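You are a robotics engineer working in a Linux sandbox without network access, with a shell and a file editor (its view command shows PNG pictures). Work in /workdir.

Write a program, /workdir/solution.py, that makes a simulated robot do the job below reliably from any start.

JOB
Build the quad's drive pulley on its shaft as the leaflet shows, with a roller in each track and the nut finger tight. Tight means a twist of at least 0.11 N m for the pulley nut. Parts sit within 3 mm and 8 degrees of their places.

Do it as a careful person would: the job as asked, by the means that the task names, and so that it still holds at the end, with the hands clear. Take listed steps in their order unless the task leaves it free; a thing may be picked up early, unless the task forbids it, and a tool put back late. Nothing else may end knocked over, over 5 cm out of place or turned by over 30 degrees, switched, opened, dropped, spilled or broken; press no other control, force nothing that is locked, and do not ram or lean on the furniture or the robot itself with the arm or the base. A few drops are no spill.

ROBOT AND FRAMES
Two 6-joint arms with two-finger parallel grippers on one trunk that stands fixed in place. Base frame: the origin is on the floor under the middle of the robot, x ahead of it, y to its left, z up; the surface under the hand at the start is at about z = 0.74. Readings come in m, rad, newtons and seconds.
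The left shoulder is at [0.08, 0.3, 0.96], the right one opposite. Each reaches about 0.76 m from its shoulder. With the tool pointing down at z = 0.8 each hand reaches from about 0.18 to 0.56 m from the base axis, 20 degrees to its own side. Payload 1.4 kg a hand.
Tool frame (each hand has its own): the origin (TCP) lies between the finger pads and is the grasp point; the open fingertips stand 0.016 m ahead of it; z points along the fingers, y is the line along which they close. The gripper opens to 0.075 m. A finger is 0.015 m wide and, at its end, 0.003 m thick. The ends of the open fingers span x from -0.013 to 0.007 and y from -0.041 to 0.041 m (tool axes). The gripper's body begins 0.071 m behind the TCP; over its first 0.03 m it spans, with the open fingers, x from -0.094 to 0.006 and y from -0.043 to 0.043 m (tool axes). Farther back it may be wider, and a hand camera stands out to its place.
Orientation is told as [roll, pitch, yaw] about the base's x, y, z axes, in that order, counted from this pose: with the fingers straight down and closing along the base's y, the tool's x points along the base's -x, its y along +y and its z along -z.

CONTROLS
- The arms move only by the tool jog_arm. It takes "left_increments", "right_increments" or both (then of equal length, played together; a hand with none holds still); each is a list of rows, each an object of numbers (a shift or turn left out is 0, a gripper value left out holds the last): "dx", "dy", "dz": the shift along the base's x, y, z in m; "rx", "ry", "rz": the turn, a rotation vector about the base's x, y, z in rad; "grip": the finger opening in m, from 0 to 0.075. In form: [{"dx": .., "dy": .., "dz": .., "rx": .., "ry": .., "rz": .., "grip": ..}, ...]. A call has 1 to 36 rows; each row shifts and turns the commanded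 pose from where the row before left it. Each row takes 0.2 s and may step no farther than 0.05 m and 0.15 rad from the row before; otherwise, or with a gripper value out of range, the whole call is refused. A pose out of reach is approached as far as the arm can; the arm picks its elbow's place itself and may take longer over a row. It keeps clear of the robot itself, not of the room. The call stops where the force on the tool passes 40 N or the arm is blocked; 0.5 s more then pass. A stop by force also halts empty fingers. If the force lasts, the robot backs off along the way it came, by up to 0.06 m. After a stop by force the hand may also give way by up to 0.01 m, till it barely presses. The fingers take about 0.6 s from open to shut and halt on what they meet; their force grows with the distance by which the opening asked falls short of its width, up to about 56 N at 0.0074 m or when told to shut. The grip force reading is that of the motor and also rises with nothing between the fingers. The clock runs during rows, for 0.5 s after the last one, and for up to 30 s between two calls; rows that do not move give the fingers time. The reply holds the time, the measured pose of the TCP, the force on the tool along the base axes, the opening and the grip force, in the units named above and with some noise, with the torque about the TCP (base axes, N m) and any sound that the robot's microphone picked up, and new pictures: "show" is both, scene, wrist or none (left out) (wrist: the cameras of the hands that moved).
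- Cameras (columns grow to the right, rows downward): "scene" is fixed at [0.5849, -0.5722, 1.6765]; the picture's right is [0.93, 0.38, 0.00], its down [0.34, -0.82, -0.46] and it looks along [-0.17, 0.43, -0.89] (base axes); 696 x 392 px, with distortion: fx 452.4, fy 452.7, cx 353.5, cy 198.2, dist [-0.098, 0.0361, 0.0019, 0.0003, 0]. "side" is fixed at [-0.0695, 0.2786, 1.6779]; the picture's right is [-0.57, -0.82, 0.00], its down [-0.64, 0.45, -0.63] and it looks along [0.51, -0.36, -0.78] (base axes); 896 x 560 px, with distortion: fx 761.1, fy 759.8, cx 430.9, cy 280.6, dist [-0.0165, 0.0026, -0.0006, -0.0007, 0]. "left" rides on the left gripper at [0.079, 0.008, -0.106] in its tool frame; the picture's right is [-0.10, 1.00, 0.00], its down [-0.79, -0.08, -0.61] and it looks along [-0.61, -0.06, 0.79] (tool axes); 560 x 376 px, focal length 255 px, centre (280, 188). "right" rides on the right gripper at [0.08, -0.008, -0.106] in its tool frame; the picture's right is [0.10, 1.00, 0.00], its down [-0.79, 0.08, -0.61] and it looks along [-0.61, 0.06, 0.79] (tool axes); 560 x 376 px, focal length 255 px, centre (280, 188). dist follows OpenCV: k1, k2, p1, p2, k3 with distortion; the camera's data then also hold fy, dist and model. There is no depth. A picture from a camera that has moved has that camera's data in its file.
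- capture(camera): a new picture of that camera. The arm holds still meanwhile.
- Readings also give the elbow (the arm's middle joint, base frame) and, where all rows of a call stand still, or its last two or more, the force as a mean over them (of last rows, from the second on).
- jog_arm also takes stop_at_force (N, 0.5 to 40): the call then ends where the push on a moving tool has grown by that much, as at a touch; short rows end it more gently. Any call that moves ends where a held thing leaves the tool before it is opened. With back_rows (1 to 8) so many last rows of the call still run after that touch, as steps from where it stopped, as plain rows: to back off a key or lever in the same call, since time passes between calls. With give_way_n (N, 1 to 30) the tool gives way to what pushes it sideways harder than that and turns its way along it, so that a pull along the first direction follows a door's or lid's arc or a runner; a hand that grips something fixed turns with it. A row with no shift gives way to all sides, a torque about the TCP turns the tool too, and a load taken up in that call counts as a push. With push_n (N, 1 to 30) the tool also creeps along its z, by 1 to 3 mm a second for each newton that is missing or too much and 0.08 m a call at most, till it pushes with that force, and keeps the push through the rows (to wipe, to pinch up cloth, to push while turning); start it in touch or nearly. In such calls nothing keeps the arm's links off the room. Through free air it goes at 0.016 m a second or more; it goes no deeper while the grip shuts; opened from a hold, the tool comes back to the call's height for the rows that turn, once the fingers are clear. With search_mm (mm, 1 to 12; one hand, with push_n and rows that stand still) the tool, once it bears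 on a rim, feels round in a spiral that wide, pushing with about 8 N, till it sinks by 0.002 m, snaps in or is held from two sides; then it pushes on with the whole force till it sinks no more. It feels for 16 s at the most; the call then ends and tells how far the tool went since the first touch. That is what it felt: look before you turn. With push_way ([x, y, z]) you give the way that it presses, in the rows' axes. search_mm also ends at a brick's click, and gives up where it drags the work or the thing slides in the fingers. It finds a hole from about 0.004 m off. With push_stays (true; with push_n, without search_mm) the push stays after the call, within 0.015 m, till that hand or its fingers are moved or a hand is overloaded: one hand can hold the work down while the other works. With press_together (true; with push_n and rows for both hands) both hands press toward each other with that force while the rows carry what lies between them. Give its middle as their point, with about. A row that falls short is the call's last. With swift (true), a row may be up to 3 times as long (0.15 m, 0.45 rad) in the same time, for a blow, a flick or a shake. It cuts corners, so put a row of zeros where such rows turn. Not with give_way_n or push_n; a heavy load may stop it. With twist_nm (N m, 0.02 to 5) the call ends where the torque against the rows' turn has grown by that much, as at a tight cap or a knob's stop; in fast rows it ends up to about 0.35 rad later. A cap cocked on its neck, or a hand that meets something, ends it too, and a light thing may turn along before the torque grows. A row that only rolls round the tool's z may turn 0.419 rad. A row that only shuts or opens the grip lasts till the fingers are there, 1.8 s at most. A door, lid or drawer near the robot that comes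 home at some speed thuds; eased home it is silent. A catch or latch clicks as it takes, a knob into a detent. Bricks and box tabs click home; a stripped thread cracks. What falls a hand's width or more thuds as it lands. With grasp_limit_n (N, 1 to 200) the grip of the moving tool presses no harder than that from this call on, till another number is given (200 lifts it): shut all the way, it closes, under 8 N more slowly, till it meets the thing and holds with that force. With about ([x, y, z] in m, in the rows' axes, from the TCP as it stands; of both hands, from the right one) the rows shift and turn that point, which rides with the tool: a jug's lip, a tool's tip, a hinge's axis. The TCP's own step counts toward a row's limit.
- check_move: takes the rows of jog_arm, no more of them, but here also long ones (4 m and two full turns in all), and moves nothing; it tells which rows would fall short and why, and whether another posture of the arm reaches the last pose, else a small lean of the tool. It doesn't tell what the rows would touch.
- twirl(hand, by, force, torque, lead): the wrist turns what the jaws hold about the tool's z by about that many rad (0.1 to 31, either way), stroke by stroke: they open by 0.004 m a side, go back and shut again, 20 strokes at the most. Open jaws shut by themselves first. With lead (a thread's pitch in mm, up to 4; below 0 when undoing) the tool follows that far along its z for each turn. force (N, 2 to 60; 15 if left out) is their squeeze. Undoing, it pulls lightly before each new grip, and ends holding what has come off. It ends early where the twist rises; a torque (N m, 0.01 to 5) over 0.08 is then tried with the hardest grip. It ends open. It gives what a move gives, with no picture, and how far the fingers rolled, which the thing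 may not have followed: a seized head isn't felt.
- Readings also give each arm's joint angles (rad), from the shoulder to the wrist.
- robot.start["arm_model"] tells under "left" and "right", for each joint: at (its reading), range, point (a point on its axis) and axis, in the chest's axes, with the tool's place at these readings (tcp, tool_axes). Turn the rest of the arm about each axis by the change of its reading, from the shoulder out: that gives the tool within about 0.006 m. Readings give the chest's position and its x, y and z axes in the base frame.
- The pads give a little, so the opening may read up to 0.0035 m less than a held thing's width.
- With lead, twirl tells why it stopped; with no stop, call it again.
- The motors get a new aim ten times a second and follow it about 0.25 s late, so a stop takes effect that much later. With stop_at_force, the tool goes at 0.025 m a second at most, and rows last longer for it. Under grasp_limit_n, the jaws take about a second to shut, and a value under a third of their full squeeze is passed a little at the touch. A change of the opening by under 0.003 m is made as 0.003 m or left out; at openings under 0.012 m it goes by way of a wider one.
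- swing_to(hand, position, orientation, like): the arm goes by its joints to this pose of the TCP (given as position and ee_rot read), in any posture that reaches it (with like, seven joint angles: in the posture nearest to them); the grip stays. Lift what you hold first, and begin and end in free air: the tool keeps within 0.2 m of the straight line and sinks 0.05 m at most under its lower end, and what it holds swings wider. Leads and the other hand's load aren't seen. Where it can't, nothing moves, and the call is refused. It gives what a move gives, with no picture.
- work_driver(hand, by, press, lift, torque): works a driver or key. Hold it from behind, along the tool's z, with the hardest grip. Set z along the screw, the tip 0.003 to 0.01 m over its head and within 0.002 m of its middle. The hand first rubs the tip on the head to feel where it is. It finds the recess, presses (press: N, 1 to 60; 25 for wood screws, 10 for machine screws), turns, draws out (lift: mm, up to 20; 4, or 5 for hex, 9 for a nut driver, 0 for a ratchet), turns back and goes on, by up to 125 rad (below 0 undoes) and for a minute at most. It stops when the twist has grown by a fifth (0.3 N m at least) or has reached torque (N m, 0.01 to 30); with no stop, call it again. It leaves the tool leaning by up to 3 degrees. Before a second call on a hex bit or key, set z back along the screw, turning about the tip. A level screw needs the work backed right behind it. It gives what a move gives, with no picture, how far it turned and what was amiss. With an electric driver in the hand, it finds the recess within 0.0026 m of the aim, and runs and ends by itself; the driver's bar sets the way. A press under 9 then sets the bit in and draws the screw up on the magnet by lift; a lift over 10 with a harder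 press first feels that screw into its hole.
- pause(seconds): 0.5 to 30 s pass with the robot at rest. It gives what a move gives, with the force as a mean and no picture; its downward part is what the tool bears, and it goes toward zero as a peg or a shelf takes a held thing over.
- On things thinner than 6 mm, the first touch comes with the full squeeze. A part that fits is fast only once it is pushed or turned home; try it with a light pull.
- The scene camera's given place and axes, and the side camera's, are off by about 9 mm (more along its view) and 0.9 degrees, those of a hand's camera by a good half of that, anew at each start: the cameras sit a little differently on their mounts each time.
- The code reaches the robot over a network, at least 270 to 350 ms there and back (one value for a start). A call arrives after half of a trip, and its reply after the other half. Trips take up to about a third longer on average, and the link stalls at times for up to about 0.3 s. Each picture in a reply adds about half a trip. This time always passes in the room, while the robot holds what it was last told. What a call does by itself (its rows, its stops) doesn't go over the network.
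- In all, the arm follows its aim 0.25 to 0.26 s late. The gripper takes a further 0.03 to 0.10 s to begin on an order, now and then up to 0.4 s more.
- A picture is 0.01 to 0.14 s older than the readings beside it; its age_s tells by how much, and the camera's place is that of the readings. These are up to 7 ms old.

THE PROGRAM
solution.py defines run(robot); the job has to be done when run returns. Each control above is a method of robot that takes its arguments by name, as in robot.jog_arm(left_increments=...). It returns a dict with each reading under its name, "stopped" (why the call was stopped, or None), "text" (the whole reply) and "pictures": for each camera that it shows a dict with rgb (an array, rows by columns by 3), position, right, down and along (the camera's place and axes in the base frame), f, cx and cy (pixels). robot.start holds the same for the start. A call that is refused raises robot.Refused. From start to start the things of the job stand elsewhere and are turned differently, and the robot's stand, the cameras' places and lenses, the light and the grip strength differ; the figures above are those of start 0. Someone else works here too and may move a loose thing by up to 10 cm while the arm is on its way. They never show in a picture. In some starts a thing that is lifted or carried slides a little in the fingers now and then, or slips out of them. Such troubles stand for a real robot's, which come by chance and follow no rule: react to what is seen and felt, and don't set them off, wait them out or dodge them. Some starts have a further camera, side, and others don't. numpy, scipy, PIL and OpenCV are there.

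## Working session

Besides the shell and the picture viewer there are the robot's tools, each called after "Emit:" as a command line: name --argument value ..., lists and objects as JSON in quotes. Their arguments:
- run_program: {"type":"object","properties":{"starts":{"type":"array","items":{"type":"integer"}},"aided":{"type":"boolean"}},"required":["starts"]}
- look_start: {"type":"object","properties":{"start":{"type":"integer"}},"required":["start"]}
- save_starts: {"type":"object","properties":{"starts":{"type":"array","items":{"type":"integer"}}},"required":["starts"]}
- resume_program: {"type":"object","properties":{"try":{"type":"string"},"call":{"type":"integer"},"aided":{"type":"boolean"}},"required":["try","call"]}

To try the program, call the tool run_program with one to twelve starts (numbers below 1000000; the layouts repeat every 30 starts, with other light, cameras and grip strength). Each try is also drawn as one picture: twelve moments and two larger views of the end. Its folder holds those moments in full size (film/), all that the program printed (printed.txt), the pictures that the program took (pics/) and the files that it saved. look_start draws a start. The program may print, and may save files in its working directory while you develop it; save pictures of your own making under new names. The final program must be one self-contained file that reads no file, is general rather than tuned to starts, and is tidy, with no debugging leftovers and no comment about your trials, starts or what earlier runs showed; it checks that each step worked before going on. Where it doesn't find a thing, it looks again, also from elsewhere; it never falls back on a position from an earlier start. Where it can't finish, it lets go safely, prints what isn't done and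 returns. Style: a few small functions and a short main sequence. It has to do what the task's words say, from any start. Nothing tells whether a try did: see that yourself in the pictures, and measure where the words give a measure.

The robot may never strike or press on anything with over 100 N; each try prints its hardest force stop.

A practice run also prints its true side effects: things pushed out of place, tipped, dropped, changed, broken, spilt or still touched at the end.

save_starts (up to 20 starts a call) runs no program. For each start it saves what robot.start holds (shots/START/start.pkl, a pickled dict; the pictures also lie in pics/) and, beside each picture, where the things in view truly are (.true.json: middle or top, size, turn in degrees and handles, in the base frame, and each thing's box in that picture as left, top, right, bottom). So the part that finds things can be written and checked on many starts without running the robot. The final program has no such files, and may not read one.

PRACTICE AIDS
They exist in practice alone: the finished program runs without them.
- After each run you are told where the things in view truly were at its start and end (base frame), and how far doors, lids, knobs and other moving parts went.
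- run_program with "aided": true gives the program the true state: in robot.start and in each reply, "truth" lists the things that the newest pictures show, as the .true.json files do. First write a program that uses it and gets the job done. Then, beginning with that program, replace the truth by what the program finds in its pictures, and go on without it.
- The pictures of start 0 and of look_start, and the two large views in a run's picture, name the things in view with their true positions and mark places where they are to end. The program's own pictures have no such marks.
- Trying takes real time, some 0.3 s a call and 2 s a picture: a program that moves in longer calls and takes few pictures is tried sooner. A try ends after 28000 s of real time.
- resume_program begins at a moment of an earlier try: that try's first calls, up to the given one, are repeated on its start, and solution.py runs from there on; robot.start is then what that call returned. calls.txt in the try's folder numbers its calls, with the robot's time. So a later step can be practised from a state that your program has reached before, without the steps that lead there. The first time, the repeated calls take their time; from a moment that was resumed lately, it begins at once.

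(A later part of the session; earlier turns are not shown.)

```bash
cd /workdir && wc -l src/*.py && cat src/a_geom.py src/b_shape.py src/c_models.py
```

```text
   94 src/a_geom.py
   74 src/b_shape.py
  100 src/c_models.py
  153 src/d_filter.py
  161 src/e_view.py
  101 src/f_arm.py
  212 src/g_cell.py
  322 src/h_job.py
 1217 total
"""Builds the drive pulley on its shaft.

Outline models of the parts are fitted to the hand cameras' pictures. One filter holds the parts'
places together with the arms' reading errors, so that every look also calibrates the arms.
The hand that carries a part sees both the part and the shaft, and lets it down by feel.
"""
import contextlib
import functools
import itertools
import math

import cv2
import numpy as np
from scipy.spatial.transform import Rotation

MM, DEG = 0.001, math.pi / 180
TABLE, TRAVEL, OPEN, BODY, BODY_TOP = 0.74, 0.90, 0.075, 0.18, 0.88
SEEN, UNSEEN, EDGE_NOISE, EDGE_BIAS = 0.14, 0.25, 0.8, 0.3
UP = np.array([0.0, 0.0, 1.0])
DOWN = np.diag([-1.0, 1.0, -1.0])
inv, norm = np.linalg.inv, np.linalg.norm


class Trouble(Exception):
    """A step did not work."""


class Slipped(Trouble):
    """A part has left the fingers."""


# ---------------------------------------------------------------- geometry

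def rot(vector):
    return cv2.Rodrigues(np.array(vector, float))[0]


def rot_vector(R):
    return Rotation.from_matrix(R).as_rotvec()


def pose(p=(0, 0, 0), R=None):
    T = np.eye(4)
    T[:3, 3] = p
    if R is not None:
        T[:3, :3] = R
    return T


def upright(x, y, z, yaw=0.0):
    return pose((x, y, z), rot(UP * yaw))


def apply(T, points):
    return points @ T[:3, :3].T + T[:3, 3]


def shifted(T, by):
    return pose(T[:3, 3] + by, T[:3, :3])


def nudged(T, step):
    return pose(T[:3, 3] + step[:3], rot(step[3:]) @ T[:3, :3])


def step_between(A, B):
    return np.r_[B[:3, 3] - A[:3, 3], rot_vector(B[:3, :3] @ A[:3, :3].T)]


def turned(T, centre, vector):
    return pose(centre, rot(vector)) @ pose(-np.asarray(centre)) @ T


def wrap(angle, period=2 * math.pi):
    return (angle + period / 2) % period - period / 2


def bearing(v):
    return math.atan2(v[1], v[0])


def along(angle):
    return np.array([math.cos(angle), math.sin(angle), 0.0])


def lean(T):
    return math.acos(min(1.0, max(-1.0, T[2, 2])))


def aim(heading, tilt):
    """Tool axes: the jaws close level, the fingers lean out along the heading by the tilt."""
    return rot(UP * heading) @ rot([0, -tilt, 0]) @ DOWN


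# ---------------------------------------------------------------- outline models (mm)

# How a material differs from what lies beside it: in lightness, coolness and greenness.
ANY, LIGHT, DARK, GREY = (0, 0, 0), (1, 0, 0), (-1, 0, 0), (.7, 1, 0)
COOL, BRASS, GREEN, SOOT = (0, 1.3, 0), (0, -1.3, 0), (0, 0, 3), (-.7, .5, -1)


def ring(r, z, count, look, inward=(-1, 0)):
    """Edge samples as rows of: point, direction, the side on which the material lies, its look."""
    a = (np.arange(count) + .5) * 2 * math.pi / count
    out = np.c_[np.cos(a), np.sin(a), 0 * a]
    return np.c_[r * out + z * UP, np.cross(UP, out), inward[0] * out + inward[1] * UP, np.tile(look, (count, 1))]


def line(a, b, count, look, inward=(0, 0, 1)):
    span = np.subtract(b, a)
    points = a + np.outer((np.arange(count) + .5) / count, span)
    return np.c_[points, np.tile(np.r_[span / norm(span), inward, look], (count, 1))]


def spun(edges, degrees):
    rows = np.vstack(edges)
    return np.vstack([np.c_[(rows[:, :9].reshape(-1, 3) @ rot(UP * a * DEG).T).reshape(-1, 9), rows[:, 9:]]
                      for a in degrees])


def mirrored(edges):
    rows = np.vstack(edges)
    return np.vstack([rows, rows * ([1, -1, 1] * 3 + [1, 1, 1])])


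class Shape:
    """Fixed edges, the flanks of cones and of a slab, and a round hull that hides what is behind it."""

    def __init__(self, edges, hull=(), cones=(), slab=None, laid=np.eye(4)):
        self.fixed, self.cones, self.slab, self.laid = np.vstack(edges), cones, slab, laid
        self.hull = np.reshape(hull, (-1, 2)) * MM

    def edges(self, eye):
        rows, eye = [self.fixed], eye / MM
        for (r0, z0, r1, z1, look), side in itertools.product(self.cones, (-1, 1)):
            touch = (r0 + (r1 - r0) * (eye[2] - z0) / (z1 - z0)) / (norm(eye[:2]) + 1e-9)
            if abs(touch) < .9:
                out = along(bearing(eye) + side * math.acos(touch))
                count = int(np.clip(math.hypot(r1 - r0, z1 - z0) / 2, 4, 16))
                rows.append(line(r0 * out + z0 * UP, r1 * out + z1 * UP, count, look, -out))
        for k, side in itertools.product((0, 1) if self.slab else (), (-1, 1)):
            out, half = side * np.eye(3)[k], .96 * self.slab[1 - k] * np.eye(3)[1 - k]
            middle = out * self.slab[k] + UP * self.slab[2] * (eye @ out < self.slab[k])
            rows.append(line(middle - half, middle + half, 28, GREEN, -out))
        rows = np.vstack(rows)
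        rows[:, :3] *= MM
        return rows

    def hides(self, T, points, eye):
        points, eye = (apply(inv(T @ self.laid), p) for p in (points, eye))
        ray = (eye - points) / norm(eye - points, axis=1)[:, None]
        hidden = np.zeros(len(points), bool)
        for (r0, z0), (r1, z1) in zip(self.hull[:-1], self.hull[1:]):
            if z0 == z1:
                t = (z0 - points[:, 2]) / (ray[:, 2] + 1e-12)
                r = norm(points[:, :2] + t[:, None] * ray[:, :2], axis=1)
                hidden |= (t > 1.5 * MM) & (r > min(r0, r1)) & (r < max(r0, r1))
                continue
            slope = (r1 - r0) / (z1 - z0)
            r, dr = r0 + slope * (points[:, 2] - z0), slope * ray[:, 2]
            a = (ray[:, :2] ** 2).sum(1) - dr * dr + 1e-12
            b = (points[:, :2] * ray[:, :2]).sum(1) - r * dr
            root = b * b - a * ((points[:, :2] ** 2).sum(1) - r * r)
            for side in (-1, 1):
                t = (side * np.sqrt(abs(root)) - b) / a
                z = points[:, 2] + t * ray[:, 2]
                hidden |= (root > 0) & (t > 1.5 * MM) & (z > min(z0, z1)) & (z < max(z0, z1))
        return hidden


def shaft_shape():
    hull = [(15, 6), (15, 21), (7, 21), (7, 100.5), (5.8, 100.5), (5.8, 120.2), (0, 120.2)]
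    return Shape([ring(15, 6, 20, SOOT), ring(15, 21, 20, ANY), ring(5.6, 120.2, 10, ANY)], hull,
                 [(15, 6, 15, 21, SOOT), (7, 21, 7, 100, ANY)], (61.7, 75.6, 6))


def finned_shape():
    return Shape([ring(55, 8.8, 72, GREY), ring(14.6, 20.7, 28, BRASS), ring(14.4, 29.7, 28, BRASS),
                  ring(7.3, 30, 20, LIGHT, (1, 0))],
                 [(15, 0), (55, 7), (55, 8.8), (14.6, 20.7), (14.6, 30), (7.3, 30)], [(14.6, 21, 14.6, 30, BRASS)])


def sleeve_shape(flank=COOL, top=GREY):
    return Shape([ring(11.8, 0.5, 20, flank), ring(11.9, 39, 32, top), ring(7.4, 39.4, 24, LIGHT, (1, 0))],
                 [(12, 0), (12, 39.4), (7.3, 39.4)], [(12, 1, 12, 39, flank)])


def sliding_shape():
    walls = [line((17, 7.6, 22.7), (38, 7.6, 22.7), 6, LIGHT, (0, 1, 0)),
             line((17, 10, 22.7), (38, 10, 22.7), 6, LIGHT, (0, -1, 0))]
    rib = [line((39.2, 1.8, 38), (45.9, 1.8, 38), 5, LIGHT, (0, -1, 0)),
           line((39.2, 0, 38), (39.2, 1.8, 38), 1, LIGHT, (1, 0, 0))]
    rings = [ring(55, 12.9, 48, GREY), ring(49, 38, 64, GREY), ring(45.9, 38, 64, LIGHT, (1, 0)),
             ring(16.55, 36.1, 28, LIGHT), ring(14, 36.1, 28, BRASS)]
    hull = [(15, 0), (55, 11), (55, 12.9), (49, 13.3), (49, 38), (45.9, 38), (45.9, 26.3), (30, 13.8),
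            (16.55, 13.8), (16.55, 36.1), (12.3, 36.1)]
    return Shape(rings + [spun([mirrored(walls)], range(30, 360, 60)), spun([mirrored(rib)], (0, 120, 240))], hull)


def ramp_shape():
    slide = [line((35.3, 0, 8.7), (35.3, 9.5, 8.7), 3, SOOT, (1, 0, 0)),
             line((35.3, 9.55, 8.7), (43.5, 9.55, 8.7), 4, SOOT, (0, -1, 0)),
             line((38.3, 2.5, 8.7), (43.5, 2.5, 8.7), 3, ANY),
             line((43.5, 9.55, 0), (43.5, 9.55, 8.5), 4, SOOT, (0, -1, 0)),
             line((43.5, 2.5, 0), (43.5, 2.5, 8.5), 4, ANY)]
    rim = np.vstack([ring(44, 0, 72, BRASS, (-1, 1)), ring(44, 3.1, 72, BRASS)])
    rim = rim[abs(wrap(np.arctan2(rim[:, 1], rim[:, 0]), 120 * DEG)) > 14 * DEG]
    rings = [rim, ring(12.9, 25, 28, ANY), ring(7.25, 25, 20, ANY)]
    return Shape(rings + [spun([mirrored(slide)], (0, 120, 240))], [(44, 0), (44, 3.1), (12.9, 16.9), (12.9, 25), (7.25, 25)],
                 [(36, 6.65, 12.9, 16.9, BRASS), (12.9, 17, 12.9, 25, BRASS)])


def roller_shape():
    return Shape([ring(8.6, -6.9, 16, COOL, (-1, 3)), ring(8.6, 6.9, 16, COOL, (-1, -3))],
                 [(0, -7), (8.6, -7), (8.6, 7), (0, 7)], [(9, -6, 9, 6, COOL)], laid=pose(9 * MM * UP, rot([90 * DEG, 0, 0])))


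def washer_shape():
    return Shape([ring(14, 0.3, 32, SOOT), ring(14, 3.7, 32, ANY), ring(6.5, 3.7, 16, ANY)],
                 [(13.9, 0), (13.9, 3.7), (6.5, 3.7)])


def nut_shape():
    face = [line((9.5, -5.5, 10), (9.5, 5.5, 10), 5, GREY, (-1, 0, 0)), line((9.5, -5.5, 0), (9.5, 5.5, 0), 5, COOL),
            line((9.5, 5.5, 0), (9.5, 5.5, 10), 4, ANY, (-1, 0, 0))]
    return Shape([ring(6, 10, 20, LIGHT, (1, 0)), spun(face, range(30, 360, 60))], [(9.5, 0), (9.5, 10), (6, 10)])


def fingers_shape(gap):
    edges = np.vstack([line((-5.85, 0, 12.3), (-16.5, 0, .8), 5, DARK, (0, 1, 0)),
                       line((-16.5, 0, .8), (-49.9, 2.3, -36), 14, DARK, (0, 1, 0)),
                       line((6.4, 2.75, 14), (6.5, 7.3, -12), 10, DARK, (0, -1, 0)),
                       line((6.55, 10.45, -20), (6.55, 19.65, -42), 10, DARK, (0, -1, 0)),
                       line((6.4, .3, 14), (6.4, 2.5, 14), 3, DARK, (-1, 0, -1))])
    edges[:, 1] += gap / MM / 2
    return Shape([mirrored([edges])])


def gripper_outlines(gap):
    """Corners of the two fingers and of the gripper's body, in the tool's axes."""
    finger = np.array([(6.4, 0, 15), (6.4, 3, 15), (6.5, 8, -13), (6.5, 27, -56), (6.5, 27, -70), (-75, 0, -70),
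                       (-50, 0, -36), (-16.5, 0, 1), (-6, 0, 12.5)]) * MM + (0, gap / 2, 0)
    body = np.array([(6.5, 50, -60), (6.5, -50, -60), (0, -50, -130), (0, 50, -130)]) * MM
    return finger, finger * (1, -1, 1), body


# Mean and spread of a surface's tint, as logarithms of its ratio to the table's.
WOOD, BOARD = ((0, 0, 0), (.3, .07, .04)), ((-.05, -.33, .06), (.35, .13, .05))
PAINT, BLUE = ((-.48, .4, .46), (.3, .15, .12)), ((-.2, 1.4, -.1), (.45, .5, .15))
ALLOY, CAST = ((.19, .25, -.02), (.25, .08, .04)), ((-.3, .27, -.02), (.25, .08, .04))
GOLD, BRONZE = ((-.2, -.47, .22), (.4, .16, .08)), ((-.4, -.9, .3), (.45, .3, .12))
BUSH = (-1.5, -1, .28), (.45, .45, .18)
STEEL, SHINE = ((-.33, .11, 0), (.3, .08, .03)), ((.05, .24, -.02), (.35, .09, .04))
HOLE, BLACK = ((-1.1, .25, -.03), (.45, .2, .06)), ((-.7, .32, -.04), (.35, .15, .05))


def patch(paint, r, z, count=10):
    return paint, ring(r, z, count, ANY)[:, :3] * MM


SHAFT_PATCHES = [patch(PAINT, 54, 6, 16), patch(WOOD, 102, 0, 16), patch(HOLE, 11, 15)]
FINNED_PATCHES = [patch(ALLOY, 45, 12), patch(BRONZE, 11, 28), patch(WOOD, 78, 0)]
SLEEVE_PATCHES = [patch(HOLE, 3, 40, 4), patch(SHINE, 10, 40), patch(STEEL, 6, 8, 6), patch(WOOD, 38, 20)]
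SLIDING_PATCHES = [patch(CAST, 40, 30), patch(CAST, 25, 30), patch(BUSH, 7, 36), patch(WOOD, 80, 15)]
RAMP_PATCHES = [patch(GOLD, 30, 9), patch(GOLD, 19, 14), patch(WOOD, 60, 0)]
ROLLER_PATCHES = [patch(BLUE, 4, 11, 6)]
WASHER_PATCHES = [patch(BLACK, 10.3, 4), patch(BOARD, 1.5, 4, 3), patch(BOARD, 19, -6)]
NUT_PATCHES = [patch(STEEL, 7.5, 6), patch(BOARD, 17, -6)]
```

```bash
cd /workdir && cat src/d_filter.py src/e_view.py src/f_arm.py
```

```text
# ---------------------------------------------------------------- the filter

def adjoint(T):
    R = T[:3, :3]
    return np.block([[R, np.cross(T[:3, 3], R.T).T], [0 * R, R]])


def doubt(mm, degrees):
    return np.r_[np.ones(3) * mm * MM, np.ones(3) * degrees * DEG]


class Belief:
    """The joint uncertainty of all frames: six entries each, a shift and a turn in the frame's own axes."""

    def __init__(self):
        self.frames, self.P = [], np.zeros((0, 0))

    def add(self, frame):
        self.frames.append(frame)
        self.P = np.pad(self.P, (0, 6))
        return slice(len(self.P) - 6, len(self.P))

    def loosen(self, frame, sigma, keep=1.0, about=(0, 0, 0)):
        root = adjoint(pose(about)) * sigma
        self.P[frame.slots] *= keep
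        self.P[:, frame.slots] *= keep
        self.P[frame.slots, frame.slots] += root @ root.T

    def refine(self, rounds):
        """An iterated update. Each round gives weighted rows and misses, taken at the estimate so far."""
        total = np.zeros(len(self.P))
        for rows, misses in rounds:
            information = rows.T @ rows
            after = np.linalg.solve(np.eye(len(total)) + self.P @ information, self.P)
            step = after @ (rows.T @ misses + information @ total) - total
            total += step
            for frame in self.frames:
                frame.correct(step[frame.slots])
        self.P = (after + after.T) / 2


class Frame:
    """A pose on a parent frame, or in the room."""

    def __init__(self, belief, shape=None):
        self.belief, self.shape, self.slots = belief, shape, belief.add(self)
        self.parent, self.local = None, np.eye(4)

    @property
    def T(self):
        return self.parent.T @ self.local if self.parent else self.local

    @property
    def place(self):
        return self.T[:3, 3].copy()

    @property
    def yaw(self):
        return bearing(self.T[:3, 1]) - 90 * DEG

    def put(self, T, sigma, parent=None):
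        self.hang(T, parent)
        self.belief.loosen(self, sigma, keep=0)
        return self

    def hang(self, T, parent=None):
        """Gives the frame another pose and parent, and keeps the uncertainty that it has."""
        change = np.eye(len(self.belief.P))
        change[self.slots] = adjoint(inv(T)) @ (self.twists() - (parent.twists() if parent else 0))
        self.belief.P = change @ self.belief.P @ change.T
        self.parent, self.local = parent, inv(parent.T) @ T if parent else T

    def twists(self):
        """How the filter's entries move this frame."""
        J = self.parent.twists() if self.parent else np.zeros((6, len(self.belief.P)))
        J[:, self.slots] = adjoint(self.T)
        return J

    def correct(self, step):
        self.local = self.local @ pose(step[:3], rot(step[3:]))


SLOP = doubt(.9, .15)


class Chain(Frame):
    """An arm's six joints. Its entries in the filter are the errors of their readings."""
    USED = [0, 1, 3, 4, 5, 6]

    def __init__(self, belief, start, side):
        super().__init__(belief)
        model, chest = start['arm_model'][side], pose(start['chest position'], np.transpose(start['chest axes']))
        self.zero, self.limits, points, axes = (np.array(model[k])[self.USED] for k in ('at', 'range', 'point', 'axis'))
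        self.points, self.axes = apply(chest, points), axes @ chest[:3, :3].T / norm(axes, axis=1)[:, None]
        self.tool = chest @ pose(model['tcp'], Rotation.from_matrix(np.transpose(model['tool_axes'])).as_matrix())
        self.errors = np.zeros(6)
        self.set(self.zero)
        belief.loosen(self, np.full(6, 3.5 * DEG))
        tip_shift = (adjoint(inv(self.T)) @ self.twists())[:3]
        belief.refine([(tip_shift / (4 * MM), np.zeros(3))])

    def forward(self, angles):
        """The tool's pose, and a point on each joint's axis with its direction."""
        T, points, axes = np.eye(4), [], []
        for point, axis, angle in zip(self.points, self.axes, angles - self.zero):
            points.append(apply(T, point))
            axes.append(T[:3, :3] @ axis)
            T = turned(T, points[-1], axes[-1] * angle)
        return T @ self.tool, np.array(points), np.array(axes)

    def toward(self, goal, angles):
        """How far the tool is from a goal, and a step of the joints that brings it nearer."""
        T, points, axes = self.forward(angles)
        miss = step_between(T, goal) * [1, 1, 1, .2, .2, .2]
        J = np.c_[np.cross(axes, T[:3, 3] - points), .2 * axes].T
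        step = np.linalg.solve(J.T @ J + 2e-5 * np.eye(6), J.T @ miss)
        return norm(miss), step * min(1, .4 / (abs(step).max() + 1e-9))

    def solve(self, goal, angles, slack=1e-4):
        """Joint readings for a true pose of the tool, or None where it is out of reach by more than the slack."""
        tries = []
        for _ in range(30):
            miss, step = self.toward(goal, angles + self.errors)
            tries.append((miss, tuple(angles)))
            if miss < 2e-5:
                break
            angles = np.clip(angles + step, *(self.limits + [.04, -.04]).T)
        miss, angles = min(tries)
        return np.array(angles) if miss < slack else None

    def read(self, reply, side):
        """Takes the joint angles, made finer by the reading of the tool's pose."""
        angles = np.array(reply[side + '_joint angles'])[self.USED]
        T = pose(reply[side + '_position'], Rotation.from_euler('xyz', reply[side + '_ee_rot']).as_matrix() @ DOWN)
        for _ in range(2):
            angles = angles + self.toward(T, angles)[1]
        self.set(angles)

    def set(self, angles):
        self.angles = angles
        self.local, points, axes = self.forward(angles + self.errors)
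        self.screws = np.c_[np.cross(points, axes), axes].T

    def twists(self):
        J = np.zeros((6, len(self.belief.P)))
        J[:, self.slots] = self.screws
        return J

    def correct(self, step):
        self.errors = self.errors + step
        self.set(self.angles)


# ---------------------------------------------------------------- pictures

def sample(image, uv):
    flat = uv.reshape(-1, uv.shape[-2], 2).astype(np.float32)
    return cv2.remap(image, flat[..., 0], flat[..., 1], cv2.INTER_LINEAR).reshape(uv.shape[:-1] + image.shape[2:])


class Outline:
    """The edge samples of a shape that a view shows, with their places and normals in the picture."""

    def __init__(self, view, shape, T, others=(), masked=True, most=1000):
        eye = view.camera.place
        axes = T @ shape.laid
        edges = shape.edges(apply(inv(axes), eye))
        points = apply(axes, edges[:, :3])
        seen = ~shape.hides(T, points, eye)
        self.total = seen.sum()
        if masked:
            seen &= sample(view.free, view.project(points)) > 0
        for other in others if seen.any() else ():
            seen &= ~other.shape.hides(other.T, points, eye)
        keep = np.flatnonzero(seen)
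        if len(keep) > most:
            keep = keep[np.linspace(0, len(keep) - 1, most).astype(int)]
        self.count, self.points, self.looks = len(keep), points[keep], edges[keep, 9:]
        self.uv, self.shifts = view.project(self.points), view.shifts(self.points)
        tangent, inward = (np.einsum('nij,nj->ni', self.shifts[..., :3], edges[keep, k:k + 3] @ axes[:3, :3].T) for k in (3, 6))
        normals = tangent[:, ::-1] * (-1, 1) / (norm(tangent, axis=1)[:, None] + 1e-9)
        self.normals = normals * np.where((normals * inward).sum(1) < 0, -1, 1)[:, None]


class View:
    """A hand camera's picture, as lightness, coolness and greenness beside those of the table."""

    def __init__(self, picture, arm):
        self.camera, self.focal = arm.camera, picture['f']
        self.centre = np.array([picture['cx'], picture['cy']]) - .5
        colours = cv2.GaussianBlur(picture['rgb'].astype(np.float32), (0, 0), .6)
        mix = np.float32([[1 / 3, -1, -.5], [1 / 3, 0, 1], [1 / 3, 1, -.5]])
        self.features = colours / arm.table_colour @ mix
        self.tints = np.log((cv2.GaussianBlur(colours, (0, 0), .6) + 4) / (arm.table_colour + 4)) @ mix
        free = np.ones(colours.shape[:2], np.uint8)
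        for corners in gripper_outlines(arm.gap) if arm.fingers_known else ():
            cv2.fillPoly(free, [np.rint(self.project(apply(arm.hand.T, corners))).astype(np.int32)], 0)
        self.free = cv2.erode(free, np.ones((7, 7)), borderValue=0)
        slopes = np.stack([cv2.Sobel(self.features, -1, 1, 0), cv2.Sobel(self.features, -1, 0, 1)]) / 8
        steep = np.sqrt((slopes ** 2).sum((0, 3))) + 1e-6
        sharp = np.clip(2 * (steep / cv2.GaussianBlur(steep, (0, 0), 3) - 1), 0, 1)
        slopes *= (self.free * sharp / np.hypot(steep, .04))[..., None]
        self.slopes = {blur: [cv2.GaussianBlur(s, (0, 0), blur) for s in slopes] for blur in (2.5, 1.5, .7)}

    def project(self, points):
        local = apply(inv(self.camera.T), points)
        return self.focal * local[..., :2] / np.maximum(local[..., 2:], .01) + self.centre

    def shifts(self, points):
        """How points move in the picture under a twist about the room's origin."""
        local, R = apply(inv(self.camera.T), points), self.camera.T[:3, :3]
        depth = np.maximum(local[:, 2, None, None], .01)
        slide = self.focal / depth * (R.T[:2] - local[:, :2, None] / depth * R.T[2])
        return np.concatenate([slide, np.cross(points[:, None], slide)], axis=2)

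    def score(self, outline, uv, blur):
        """How well the picture's edges bear out an outline that is laid at these pixels."""
        looks = outline.looks / (norm(outline.looks, axis=1)[:, None] + 1e-9)
        across = sum(sample(self.slopes[blur][k], uv) * outline.normals[:, k:k + 1].astype(np.float32) for k in (0, 1))
        agree, unsigned = np.einsum('...nc,nc->...', across, looks), ~outline.looks.any(1)
        return (agree + (norm(across[..., unsigned, :], axis=-1) - .05).sum(-1)) / outline.count

    def edge_misses(self, outline, width):
        """The distance to the nearest fitting edge across each sample, and a weight for it."""
        steps = np.arange(-width - 1, width + 1.01, .5)
        profile = sample(self.features, outline.uv[:, None] + steps[:, None] * outline.normals[:, None])
        slope, steps = profile[:, 2:] - profile[:, :-2], steps[2:-2]
        strength = np.where(outline.looks.any(1)[:, None], (slope * outline.looks[:, None]).sum(2), norm(slope, axis=2))
        before, here, after = strength[:, :-2], strength[:, 1:-1], strength[:, 2:]
        peaks = (here >= before) & (here >= after) & (here > .025)
        merit = peaks * np.sqrt(np.clip(here, 0, .3)) * np.exp(-1.5 * (steps / width) ** 2)
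        best = np.arange(outline.count), merit.argmax(1)
        a, b, c = before[best], here[best], after[best]
        misses = steps[best[1]] + np.clip(.25 * (a - c) / np.minimum(a - 2 * b + c, -1e-6), -.25, .25)
        return misses, np.clip(b / .08, 0, 1) * peaks[best] / (1 + (4 * misses / width) ** 2)

    def relative(self, body):
        return body.twists() - self.camera.twists()

    def snap(self, body, others):
        """Tries poses of a body within its uncertainty and takes the best as a rough measurement."""
        outline = Outline(self, body.shape, body.T, others, masked=False, most=110)
        if outline.count < 10 or sample(self.free, outline.uv).mean() < .3:
            return False
        J, belief = self.relative(body), body.belief
        values, vectors = np.linalg.eigh(J @ belief.P @ J.T)
        root = vectors * np.sqrt(np.maximum(values, 0))
        _, reach, turn = np.linalg.svd((outline.shifts @ root).reshape(-1, 6) / math.sqrt(outline.count), False)
        modes, best = outline.shifts @ root @ turn.T, np.zeros((1, 6))
        random = np.random.default_rng(0)
        for blur, spread in ((2.5, 99), (2.5, 4), (1.5, 2), (1.5, 1), (.7, .5)):
            count = int(np.clip(200 * reach[0], 400, 6000)) if spread == 99 else 600
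            tries = random.normal(size=(count, 6)) * np.minimum(1.3, spread / (reach + 1e-9))
            tries = np.vstack([best, tries + best[random.integers(len(best), size=count)]])
            scores = self.score(outline, outline.uv + np.einsum('nij,kj->kni', modes, tries), blur)
            order = np.argsort(.002 * (tries ** 2).sum(1) - scores)
            best = tries[order[:6]]
        uv = outline.uv + modes @ best[0]
        if scores[order[0]] < SEEN * max(.4, sample(self.free, uv).mean()):
            return False
        weight = 1.5 / math.sqrt(outline.count)
        belief.refine([(weight * (outline.shifts @ J).reshape(2 * outline.count, -1), weight * (uv - outline.uv).ravel())])
        return True

    def measure(self, body, others, width):
        """Weighted rows and misses of a body's edges, allowing for an outline that is a little fat or thin."""
        outline = Outline(self, body.shape, body.T, others)
        if not outline.count:
            return np.zeros((0, len(body.belief.P) + 1))
        misses, weights = self.edge_misses(outline, width)
        across = np.einsum('ni,nij->nj', outline.normals, outline.shifts)
        weights = np.sqrt(weights)[:, None] / EDGE_NOISE
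        table, fat = weights * np.c_[across @ self.relative(body), misses], weights * EDGE_BIAS
        total = 1 + (fat ** 2).sum()
        return table - fat @ (fat.T @ table) / (total + math.sqrt(total))

    def fit(self, bodies, others=()):
        """Refines the filter on those of the bodies that the picture shows, and returns them."""
        blockers = {body: [other for other in others if other is not body] for body in bodies}
        plainest = sorted(bodies, key=lambda body: -Outline(self, body.shape, body.T, blockers[body]).count)
        seen = [body for body in plainest if self.snap(body, blockers[body])]
        if seen:
            tables = (np.vstack([self.measure(body, blockers[body], width) for body in seen]) for width in (4, 3, 3, 2, 2, 2))
            seen[0].belief.refine((table[:, :-1], table[:, -1]) for table in tables)
        return seen

    def rate(self, shape, T, others=(), blur=.7):
        outline = Outline(self, shape, T, others)
        return self.score(outline, outline.uv, blur) if outline.count > .2 * outline.total else 0.0

    def best_posture(self, shape, poses, others):
        """The pose that fits best when each may slide by some pixels."""
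        slides = np.array(list(itertools.product(np.arange(-9, 9.1, .75), repeat=2)))[:, None]

        def merit(T):
            outline = Outline(self, shape, T, others)
            return self.score(outline, outline.uv + slides, .7).max() if outline.count > 10 else 0
        return max(poses, key=merit)

    def likeness(self, paint):
        mean, spread = np.float32(paint)
        return np.where(self.free, np.exp(-.5 * (((self.tints - mean) / spread) ** 2).sum(2)), np.float32(UNSEEN))

    def scan(self, patches, places):
        """How well the colours round each of the places fit a part's patches."""
        score = np.ones(len(places))
        shown = np.flatnonzero((abs(self.project(places) - self.centre) < self.centre).all(1))
        for paint, points in patches if len(shown) else ():
            uv = np.clip(self.project(places[shown, None] + points), 0, 2 * self.centre)
            likeness = self.likeness(paint)
            score[shown] *= np.concatenate([sample(likeness, uv[k:k + 30000]) for k in range(0, len(uv), 30000)]).mean(1)
        return np.isin(np.arange(len(places)), shown) * score ** (1 / len(patches))


# ---------------------------------------------------------------- arms

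class Arm:
    """One arm with its hand and camera. Poses are true ones, as far as the filter knows them."""

    def __init__(self, robot, belief, side):
        self.robot, self.side, self.chain = robot, side, Chain(belief, robot.start, side)
        self.base, self.fingers_known = self.chain.points[0], False
        self.chain.read(robot.start, side)
        self.home = self.chain.angles
        self.hand = Frame(belief).put(self.chain.T, SLOP, self.chain)
        self.read(robot.start)
        picture = robot.start['pictures'][side]
        axes = Rotation.from_matrix(np.c_[picture['right'], picture['down'], picture['along']]).as_matrix()
        self.camera = Frame(belief).put(pose(picture['position'], axes), doubt((4.7, 3.5, 5.5), .35), self.hand)
        self.table_colour = self.load = None
        self.fingers = Frame(belief).put(self.hand.T, doubt(.2, .1), self.hand)
        self.aimed = self.chain.forward(self.chain.angles)[0]

    def read(self, reply):
        before = self.chain.T
        self.chain.read(reply, self.side)
        self.gap, self.force = reply[self.side + '_finger_gap'], np.array(reply[self.side + '_contact_force'])
        way = norm(step_between(before, self.chain.T) * [1, 1, 1, .15, .15, .15])
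        keep = math.exp(-way / .25)
        self.hand.local = nudged(np.eye(4), keep * step_between(np.eye(4), self.hand.local))
        self.hand.belief.loosen(self.hand, SLOP * math.sqrt(1.02 - keep ** 2), keep)

    def jog(self, steps=(), rest=0, grip=None, **options):
        rows = [dict(zip(('dx', 'dy', 'dz', 'rx', 'ry', 'rz'), step.tolist())) for step in [*steps, *np.zeros((rest, 6))]]
        if grip is not None:
            rows[0]['grip'], self.load = float(np.clip(grip, 0, OPEN)), None
        for first in range(0, len(rows), 36):
            reply = self.robot.jog_arm(**{self.side + '_increments': rows[first:first + 36]}, **options)
            self.read(reply)
            if self.load and self.gap < self.load.width - .005:
                lost, self.load = self.load, None
                raise Slipped(f'the {lost.name} has slipped out')
            if reply['stopped']:
                self.aimed = self.chain.forward(self.chain.angles)[0]
                break
        return reply

    def move(self, *goals, speed=.12, onward=False, **options):
        """Straight moves through the goals, from the measured pose or (onward) from the pose last aimed at."""
        angles = self.chain.angles
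        path, steps = [self.aimed if onward else self.chain.forward(angles)[0]], []
        for goal in goals:
            angles = self.chain.solve(goal @ inv(self.hand.local), angles, .015)
            if angles is None:
                raise Trouble('a pose is out of reach')
            path.append(self.chain.forward(angles)[0])
            step = step_between(*path[-2:])
            rows = math.ceil(max(norm(step[:3]) / (.2 * speed), norm(step[3:]) / min(.14, 1.2 * speed), 1))
            steps += [step / rows] * rows
        self.aimed = path[-1]
        return self.jog(steps, **options)

    def miss(self, goal):
        return step_between(self.hand.T, goal)

    def settle(self, goal, tolerance=1.5 * MM, tries=6, **options):
        """Repeats a move until the soft joints have really brought the hand there."""
        for _ in range(tries):
            if norm(self.miss(goal) * [1, 1, .5, .05, .05, .05]) < tolerance or self.force[2] > 25:
                break
            self.move(goal, **options)

    def view(self):
        picture = self.jog(rest=1, show='wrist')['pictures'][self.side]
        if self.table_colour is None:
            self.table_colour = np.median(picture['rgb'][:150].reshape(-1, 3), 0).astype(np.float32)
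        if not self.fingers_known:
            self.fingers.shape = fingers_shape(self.gap)
            self.fingers_known = bool(View(picture, self).fit([self.fingers]))
        return View(picture, self)

    def travel(self, goal, height=TRAVEL, **options):
        """Up, across and down again."""
        here, top = self.hand.T, max(height, goal[2, 3])
        if norm(self.miss(goal)[:2]) > .025 or norm(self.miss(goal)[3:]) > .15:
            if here[2, 3] < height - .005:
                self.move(shifted(here, UP * (height - here[2, 3])))
            if goal[2, 3] < top - .005:
                self.move(shifted(goal, UP * (top - goal[2, 3])), speed=.16)
        return self.move(goal, speed=.16, **options)

    def park(self):
        goal = pose((.27, self.base[1] * 1.1, 1.0), aim(0, 15 * DEG))
        if norm(self.miss(goal)[:3]) > .06:
            self.travel(goal)

    def azimuth(self, point):
        return bearing(point - self.base)

    def reaches(self, goal):
        """Whether a pose lies within reach with some room to spare."""
        farther = shifted(goal, .012 * along(self.azimuth(goal[:3, 3])) + .005 * UP)
        return self.chain.solve(farther, self.home) is not None
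```

```bash
cd /workdir && cat src/g_cell.py
```

```text
# ---------------------------------------------------------------- the work place

PAD = np.array([1.7, 0, 11.8]) * MM
HAND_BALLS = np.array([(80, 0, -112, 30), (40, 0, -120, 22), (-44, 0, -140, 45), (-44, 0, -200, 50)] +
                      [(x, side * y, z, r) for side in (-1, 1) for x, y, z, r in
                       ((-15, 30, -92, 22), (-72, 30, -92, 22), (-10, 32, -40, 17), (-40, 36, -55, 19), (0, 25, 5, 9))]) * MM
GRID = np.array([(x, y, 0) for x in np.arange(.18, .82, .003) for y in np.arange(-.58, .55, .003)])
SURVEY = ((.31, .18, 1.0, 25, 0), (.41, .2, .98, 0, 10), (.45, .15, .96, 25, 24), (.45, .24, .96, 0, 36))
FOUND, FIRM, GENTLE, SEATED = .52, 200, 14, .006
LEAD, TIGHT = 1.75 * MM, .3
NUDGES = 0, 1.2, -1.2, 0, 2.4, -2.4, 3.6, -3.6
TILTS, SPREAD = np.arange(20, 55, 5) * DEG, np.arange(-60, 61, 15) * DEG


class Part(Frame):
    """Sizes in mm: radius and height, width and height of the grip, and the foot's height at rest and when fitted."""

    def __init__(self, belief, name, shape, patches, size, grip=(0, 0), rest=0, seat=0, period=None, flats=False):
        super().__init__(belief, shape)
        self.name, self.patches, self.period, self.flats = name, patches, period and period * DEG, flats
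        self.radius, self.height, self.width, self.grip, self.rest, self.seat = np.r_[size, grip, rest, seat] * MM
        self.known, self.taken_at, self.tried = False, None, []

    def lay(self, T, sigma):
        self.put(T, sigma)
        self.known = True

    @property
    def yaw(self):
        T = self.T
        return math.atan2(T[1, 0] - T[0, 1], T[0, 0] + T[1, 1])

    def postures(self, place):
        """The ways in which the part may lie at a place. A nut that has come off its post leans on it."""
        level = [upright(*place, yaw) for yaw in (np.arange(0, self.period, 3 * DEG) if self.period else [0])]
        axes = [T[:3, :3] @ along(a * DEG) for T in level for a in range(0, 360, 60)] if self.name == 'nut' else []
        return level + [shifted(turned(level[k // 6], place + .005 * UP, 27 * DEG * axis), -.004 * UP) for k, axis in enumerate(axes)]

    def headings(self, azimuth):
        """The headings from which a hand can take this part, with no finger on the side that it leans on."""
        if not self.flats:
            return azimuth + SPREAD
        offsets = wrap(self.yaw + np.arange(0, 6.28, self.period) - azimuth)
        return [a for a in azimuth + offsets[abs(offsets) < 100 * DEG] if abs(self.T[:3, 2] @ along(a + 90 * DEG)) < .32]

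    def skew(self, heading):
        """How far the part stands turned in a hand that takes it from this heading."""
        return 0.0 if self.flats or not self.period else self.yaw - heading

    def grasp(self, heading, tilt, place=None):
        """The hand's pose that holds the part as it lies, or upright at the given place."""
        foot = self.T @ upright(0, 0, 0, -self.yaw) if place is None else pose(place)
        R = aim(heading, tilt)
        return foot @ pose(UP * self.grip - R @ PAD, R)

    def above(self, seat):
        return self.place[2] - seat.place[2]

    def carried(self, seat, rise):
        """The hand's pose that holds this part so far above its seat."""
        return shifted(seat.T, UP * rise) @ inv(self.local)


class Seat(Frame):
    """Where a part belongs, how far above that it has to come in, and how far it is turned there."""

    def __init__(self, parent, local, entry, sweep=0.0):
        self.parent, self.local, self.entry, self.sweep = parent, local, entry, sweep

    def varied(self, turn=0.0, shift=(0, 0, 0), dip=(0, 0, 0)):
        """The seat moved round the shaft, shifted and tipped, in degrees and mm."""
        change = pose(np.multiply(shift, MM), rot(np.multiply(dip, -DEG)))
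        return Seat(self.parent, upright(0, 0, 0, turn * DEG) @ self.local @ change, self.entry, self.sweep)


class Cell:
    def __init__(self, robot):
        belief = self.belief = Belief()
        self.arms = [Arm(robot, belief, side) for side in ('right', 'left')]
        self.shaft = Part(belief, 'shaft', shaft_shape(), SHAFT_PATCHES, (8, 120.2))
        self.finned = Part(belief, 'finned sheave', finned_shape(), FINNED_PATCHES, (55, 30), (29.2, 26.5), seat=22)
        self.sleeve = Part(belief, 'sleeve', sleeve_shape(), SLEEVE_PATCHES, (12, 40), (24, 30), seat=52)
        self.sliding = Part(belief, 'sliding sheave', sliding_shape(), SLIDING_PATCHES, (55, 38), (33.1, 30.5), 0, 52, 120)
        self.rollers = [Part(belief, 'roller', roller_shape(), ROLLER_PATCHES, (11, 18), (14, 13.5), 8, 65.8, 180, True)
                        for _ in range(6)]
        self.ramp = Part(belief, 'ramp plate', ramp_shape(), RAMP_PATCHES, (44, 25), (25.8, 22.5), 0, 77.5, 120)
        self.washer = Part(belief, 'washer', washer_shape(), WASHER_PATCHES, (14, 4), (28, 2.5), 16, 102.6)
        self.nut = Part(belief, 'nut', nut_shape(), NUT_PATCHES, (11, 10), (19, 6.5), 16, 106.8, 60, True)
        self.parts = [self.shaft, self.finned, self.sleeve, self.sliding, *self.rollers, self.ramp, self.washer, self.nut]
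        self.stack = [self.shaft]
        self.tracks = [Seat(self.sliding, upright(0, 0, 0, a * DEG) @ upright(-.028, 0, .0138), .009) for a in range(30, 360, 60)]

    def others(self, part=None):
        return [other for other in self.parts if other.known and other is not part]

    def seats(self, part):
        if part in self.rollers:
            return self.tracks
        entry = self.shaft.height - part.seat
        if part is self.ramp:
            return [Seat(self.sliding, upright(0, 0, part.seat - self.sliding.seat, a * DEG), entry) for a in (0, 120, 240)]
        sweep = -60 * (part is self.nut)
        return [Seat(self.shaft, upright(0, 0, part.seat, a * DEG), entry, sweep) for a in range(0, 360, 15)]

    def jostle(self, degrees):
        """The sliding sheave sits loose and may have shifted or turned at a touch."""
        if self.sliding in self.stack:
            self.belief.loosen(self.sliding, doubt((.3, .3, 0), (0, 0, degrees)))

    def use(self, arm):
        for other in self.arms:
            if other is not arm:
                other.park()
        return arm

    def search(self, view, part, near=None, span=.14):
        """The best match for a part in a view, away from the other parts: its score and place."""
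        places = GRID + UP * (TABLE + part.rest)
        if near is not None:
            places = places[norm(places[:, :2] - near[:2], axis=1) < span]
        scores = view.scan(part.patches, places)
        best = np.argsort(-scores)[:1000]
        places, scores = places[best], scores[best]
        for other in self.others(part):
            scores *= norm(places[:, :2] - other.place[:2], axis=1) > .5 * (part.radius + other.radius)
            if other in self.stack:
                scores *= ~other.shape.hides(other.T, places + UP * part.height / 2, view.camera.place)
        return scores.max(), places[scores.argmax()]

    def survey(self, parts):
        """Looks over the table with both hands for the parts, and calibrates the arms on the shaft's plate."""
        best = dict.fromkeys(parts, FOUND)
        for arm, (x, y, z, heading, tilt) in itertools.product(self.arms, SURVEY):
            side = np.sign(arm.base[1])
            self.use(arm).travel(pose((x, side * y, z), aim(-side * heading * DEG, tilt * DEG)))
            view = arm.view()
            if not self.shaft.known:
                score, place = self.search(view, self.shaft)
                if score > FOUND:
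                    self.shaft.lay(upright(*place), doubt((20, 20, .1), (.02, .02, 2)))
            if self.shaft.known:
                view.fit(self.stack, self.others())
            for part in parts:
                score, place = self.search(view, part)
                if score > best[part]:
                    best[part] = score
                    part.lay(upright(*place), doubt(20, 0))

    def look(self, arm, part=None):
        """Fits the work so far and a further part in a new picture. Tells whether that part was seen."""
        bodies = self.stack + [part] * (part not in [None, *self.stack])
        return part in arm.view().fit(bodies, self.others())

    def clearance(self, T, part):
        """The least distance of the hand and its camera from the table, the robot's body and the other parts."""
        centres, radii = apply(T, HAND_BALLS[:, :3]), HAND_BALLS[:, 3]
        gaps = [centres[:, 2] + 2 * radii * (radii < .01) - TABLE, np.maximum(centres[:, 0] - BODY, centres[:, 2] - BODY_TOP)]
        for other in self.others(part):
            aside = norm(centres[:, :2] - other.place[:2], axis=1) - other.radius
            gaps.append(np.hypot(np.maximum(aside, 0), np.maximum(centres[:, 2] - other.place[2] - other.height, 0)))
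        return (np.array(gaps) - radii).min()

    def workable(self, arm, low, part, clearance=.004):
        high = shifted(low, UP * max(0, TRAVEL - low[2, 3]))
        return self.clearance(low, part) > clearance and arm.reaches(high) and arm.reaches(low)

    def viewpoint(self, arm, point, heading, distance=.23):
        """A pose from which the camera has a point in the free part of its picture."""
        sight = apply(arm.camera.local, distance * np.array([0, -.34, .94]))
        for turn, tilt, back in itertools.product((0, -.6, .6), (15, 20, 25, 30, 35, 40, 45, 5), (0, .03, .06)):
            R = aim(heading + turn, tilt * DEG)
            T = pose(point - R @ sight + back * (UP - along(heading + turn)), R)
            if self.workable(arm, T, None, .02):
                return T
        raise Trouble('there is no room to look')

    def way_out(self, part):
        """The shift that takes a loose part out from under the rim of the sheaves on the shaft."""
        apart = (part.place - self.shaft.place) * (1, 1, 0)
        lacking = part.radius + max(other.radius for other in self.stack) + .02 - norm(apart)
        return max(0, lacking) * along(bearing(apart))

    def nearest_arm(self, point):
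        return min(self.arms, key=lambda arm: norm((point - arm.base)[:2]))

    def plan(self, part, seats):
        """The easiest arm, tilt and heading with which to take the part, and the seat to which that leads."""
        ways = []
        arms, tilts = ([self.nearest_arm(part.place)], TILTS[1:4]) if part in self.rollers else (self.arms, TILTS)
        for arm, tilt, seat in itertools.product(arms, tilts, seats):
            azimuth = arm.azimuth(part.place)
            for heading in part.headings(azimuth):
                swing = wrap(seat.yaw + seat.sweep * DEG / 2 - part.skew(heading) - arm.azimuth(seat.place))
                effort = abs(tilt - 28 * DEG) + .3 * (abs(heading - azimuth) + abs(swing)) + 2 * norm((part.place - arm.base)[:2])
                if abs(swing) < 65 * DEG:
                    ways.append((effort + .2 * part.tried.count((arm, tilt)), arm, tilt, heading, seat))

        @functools.cache
        def takes(arm, tilt, heading):
            low = part.grasp(heading, tilt)
            return self.workable(arm, low, part) and self.workable(arm, shifted(low, self.way_out(part)), part, -1)

        @functools.cache
        def puts(arm, tilt, heading, seat):
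            return all(self.workable(arm, part.grasp(heading + turn, tilt, seat.place), part, -1) for turn in {0, seat.sweep * DEG})

        for _, arm, tilt, heading, seat in sorted(ways, key=lambda way: way[0]):
            if takes(arm, tilt, heading) and puts(arm, tilt, seat.yaw - part.skew(heading), seat):
                return arm, tilt, heading, seat
        return None
```

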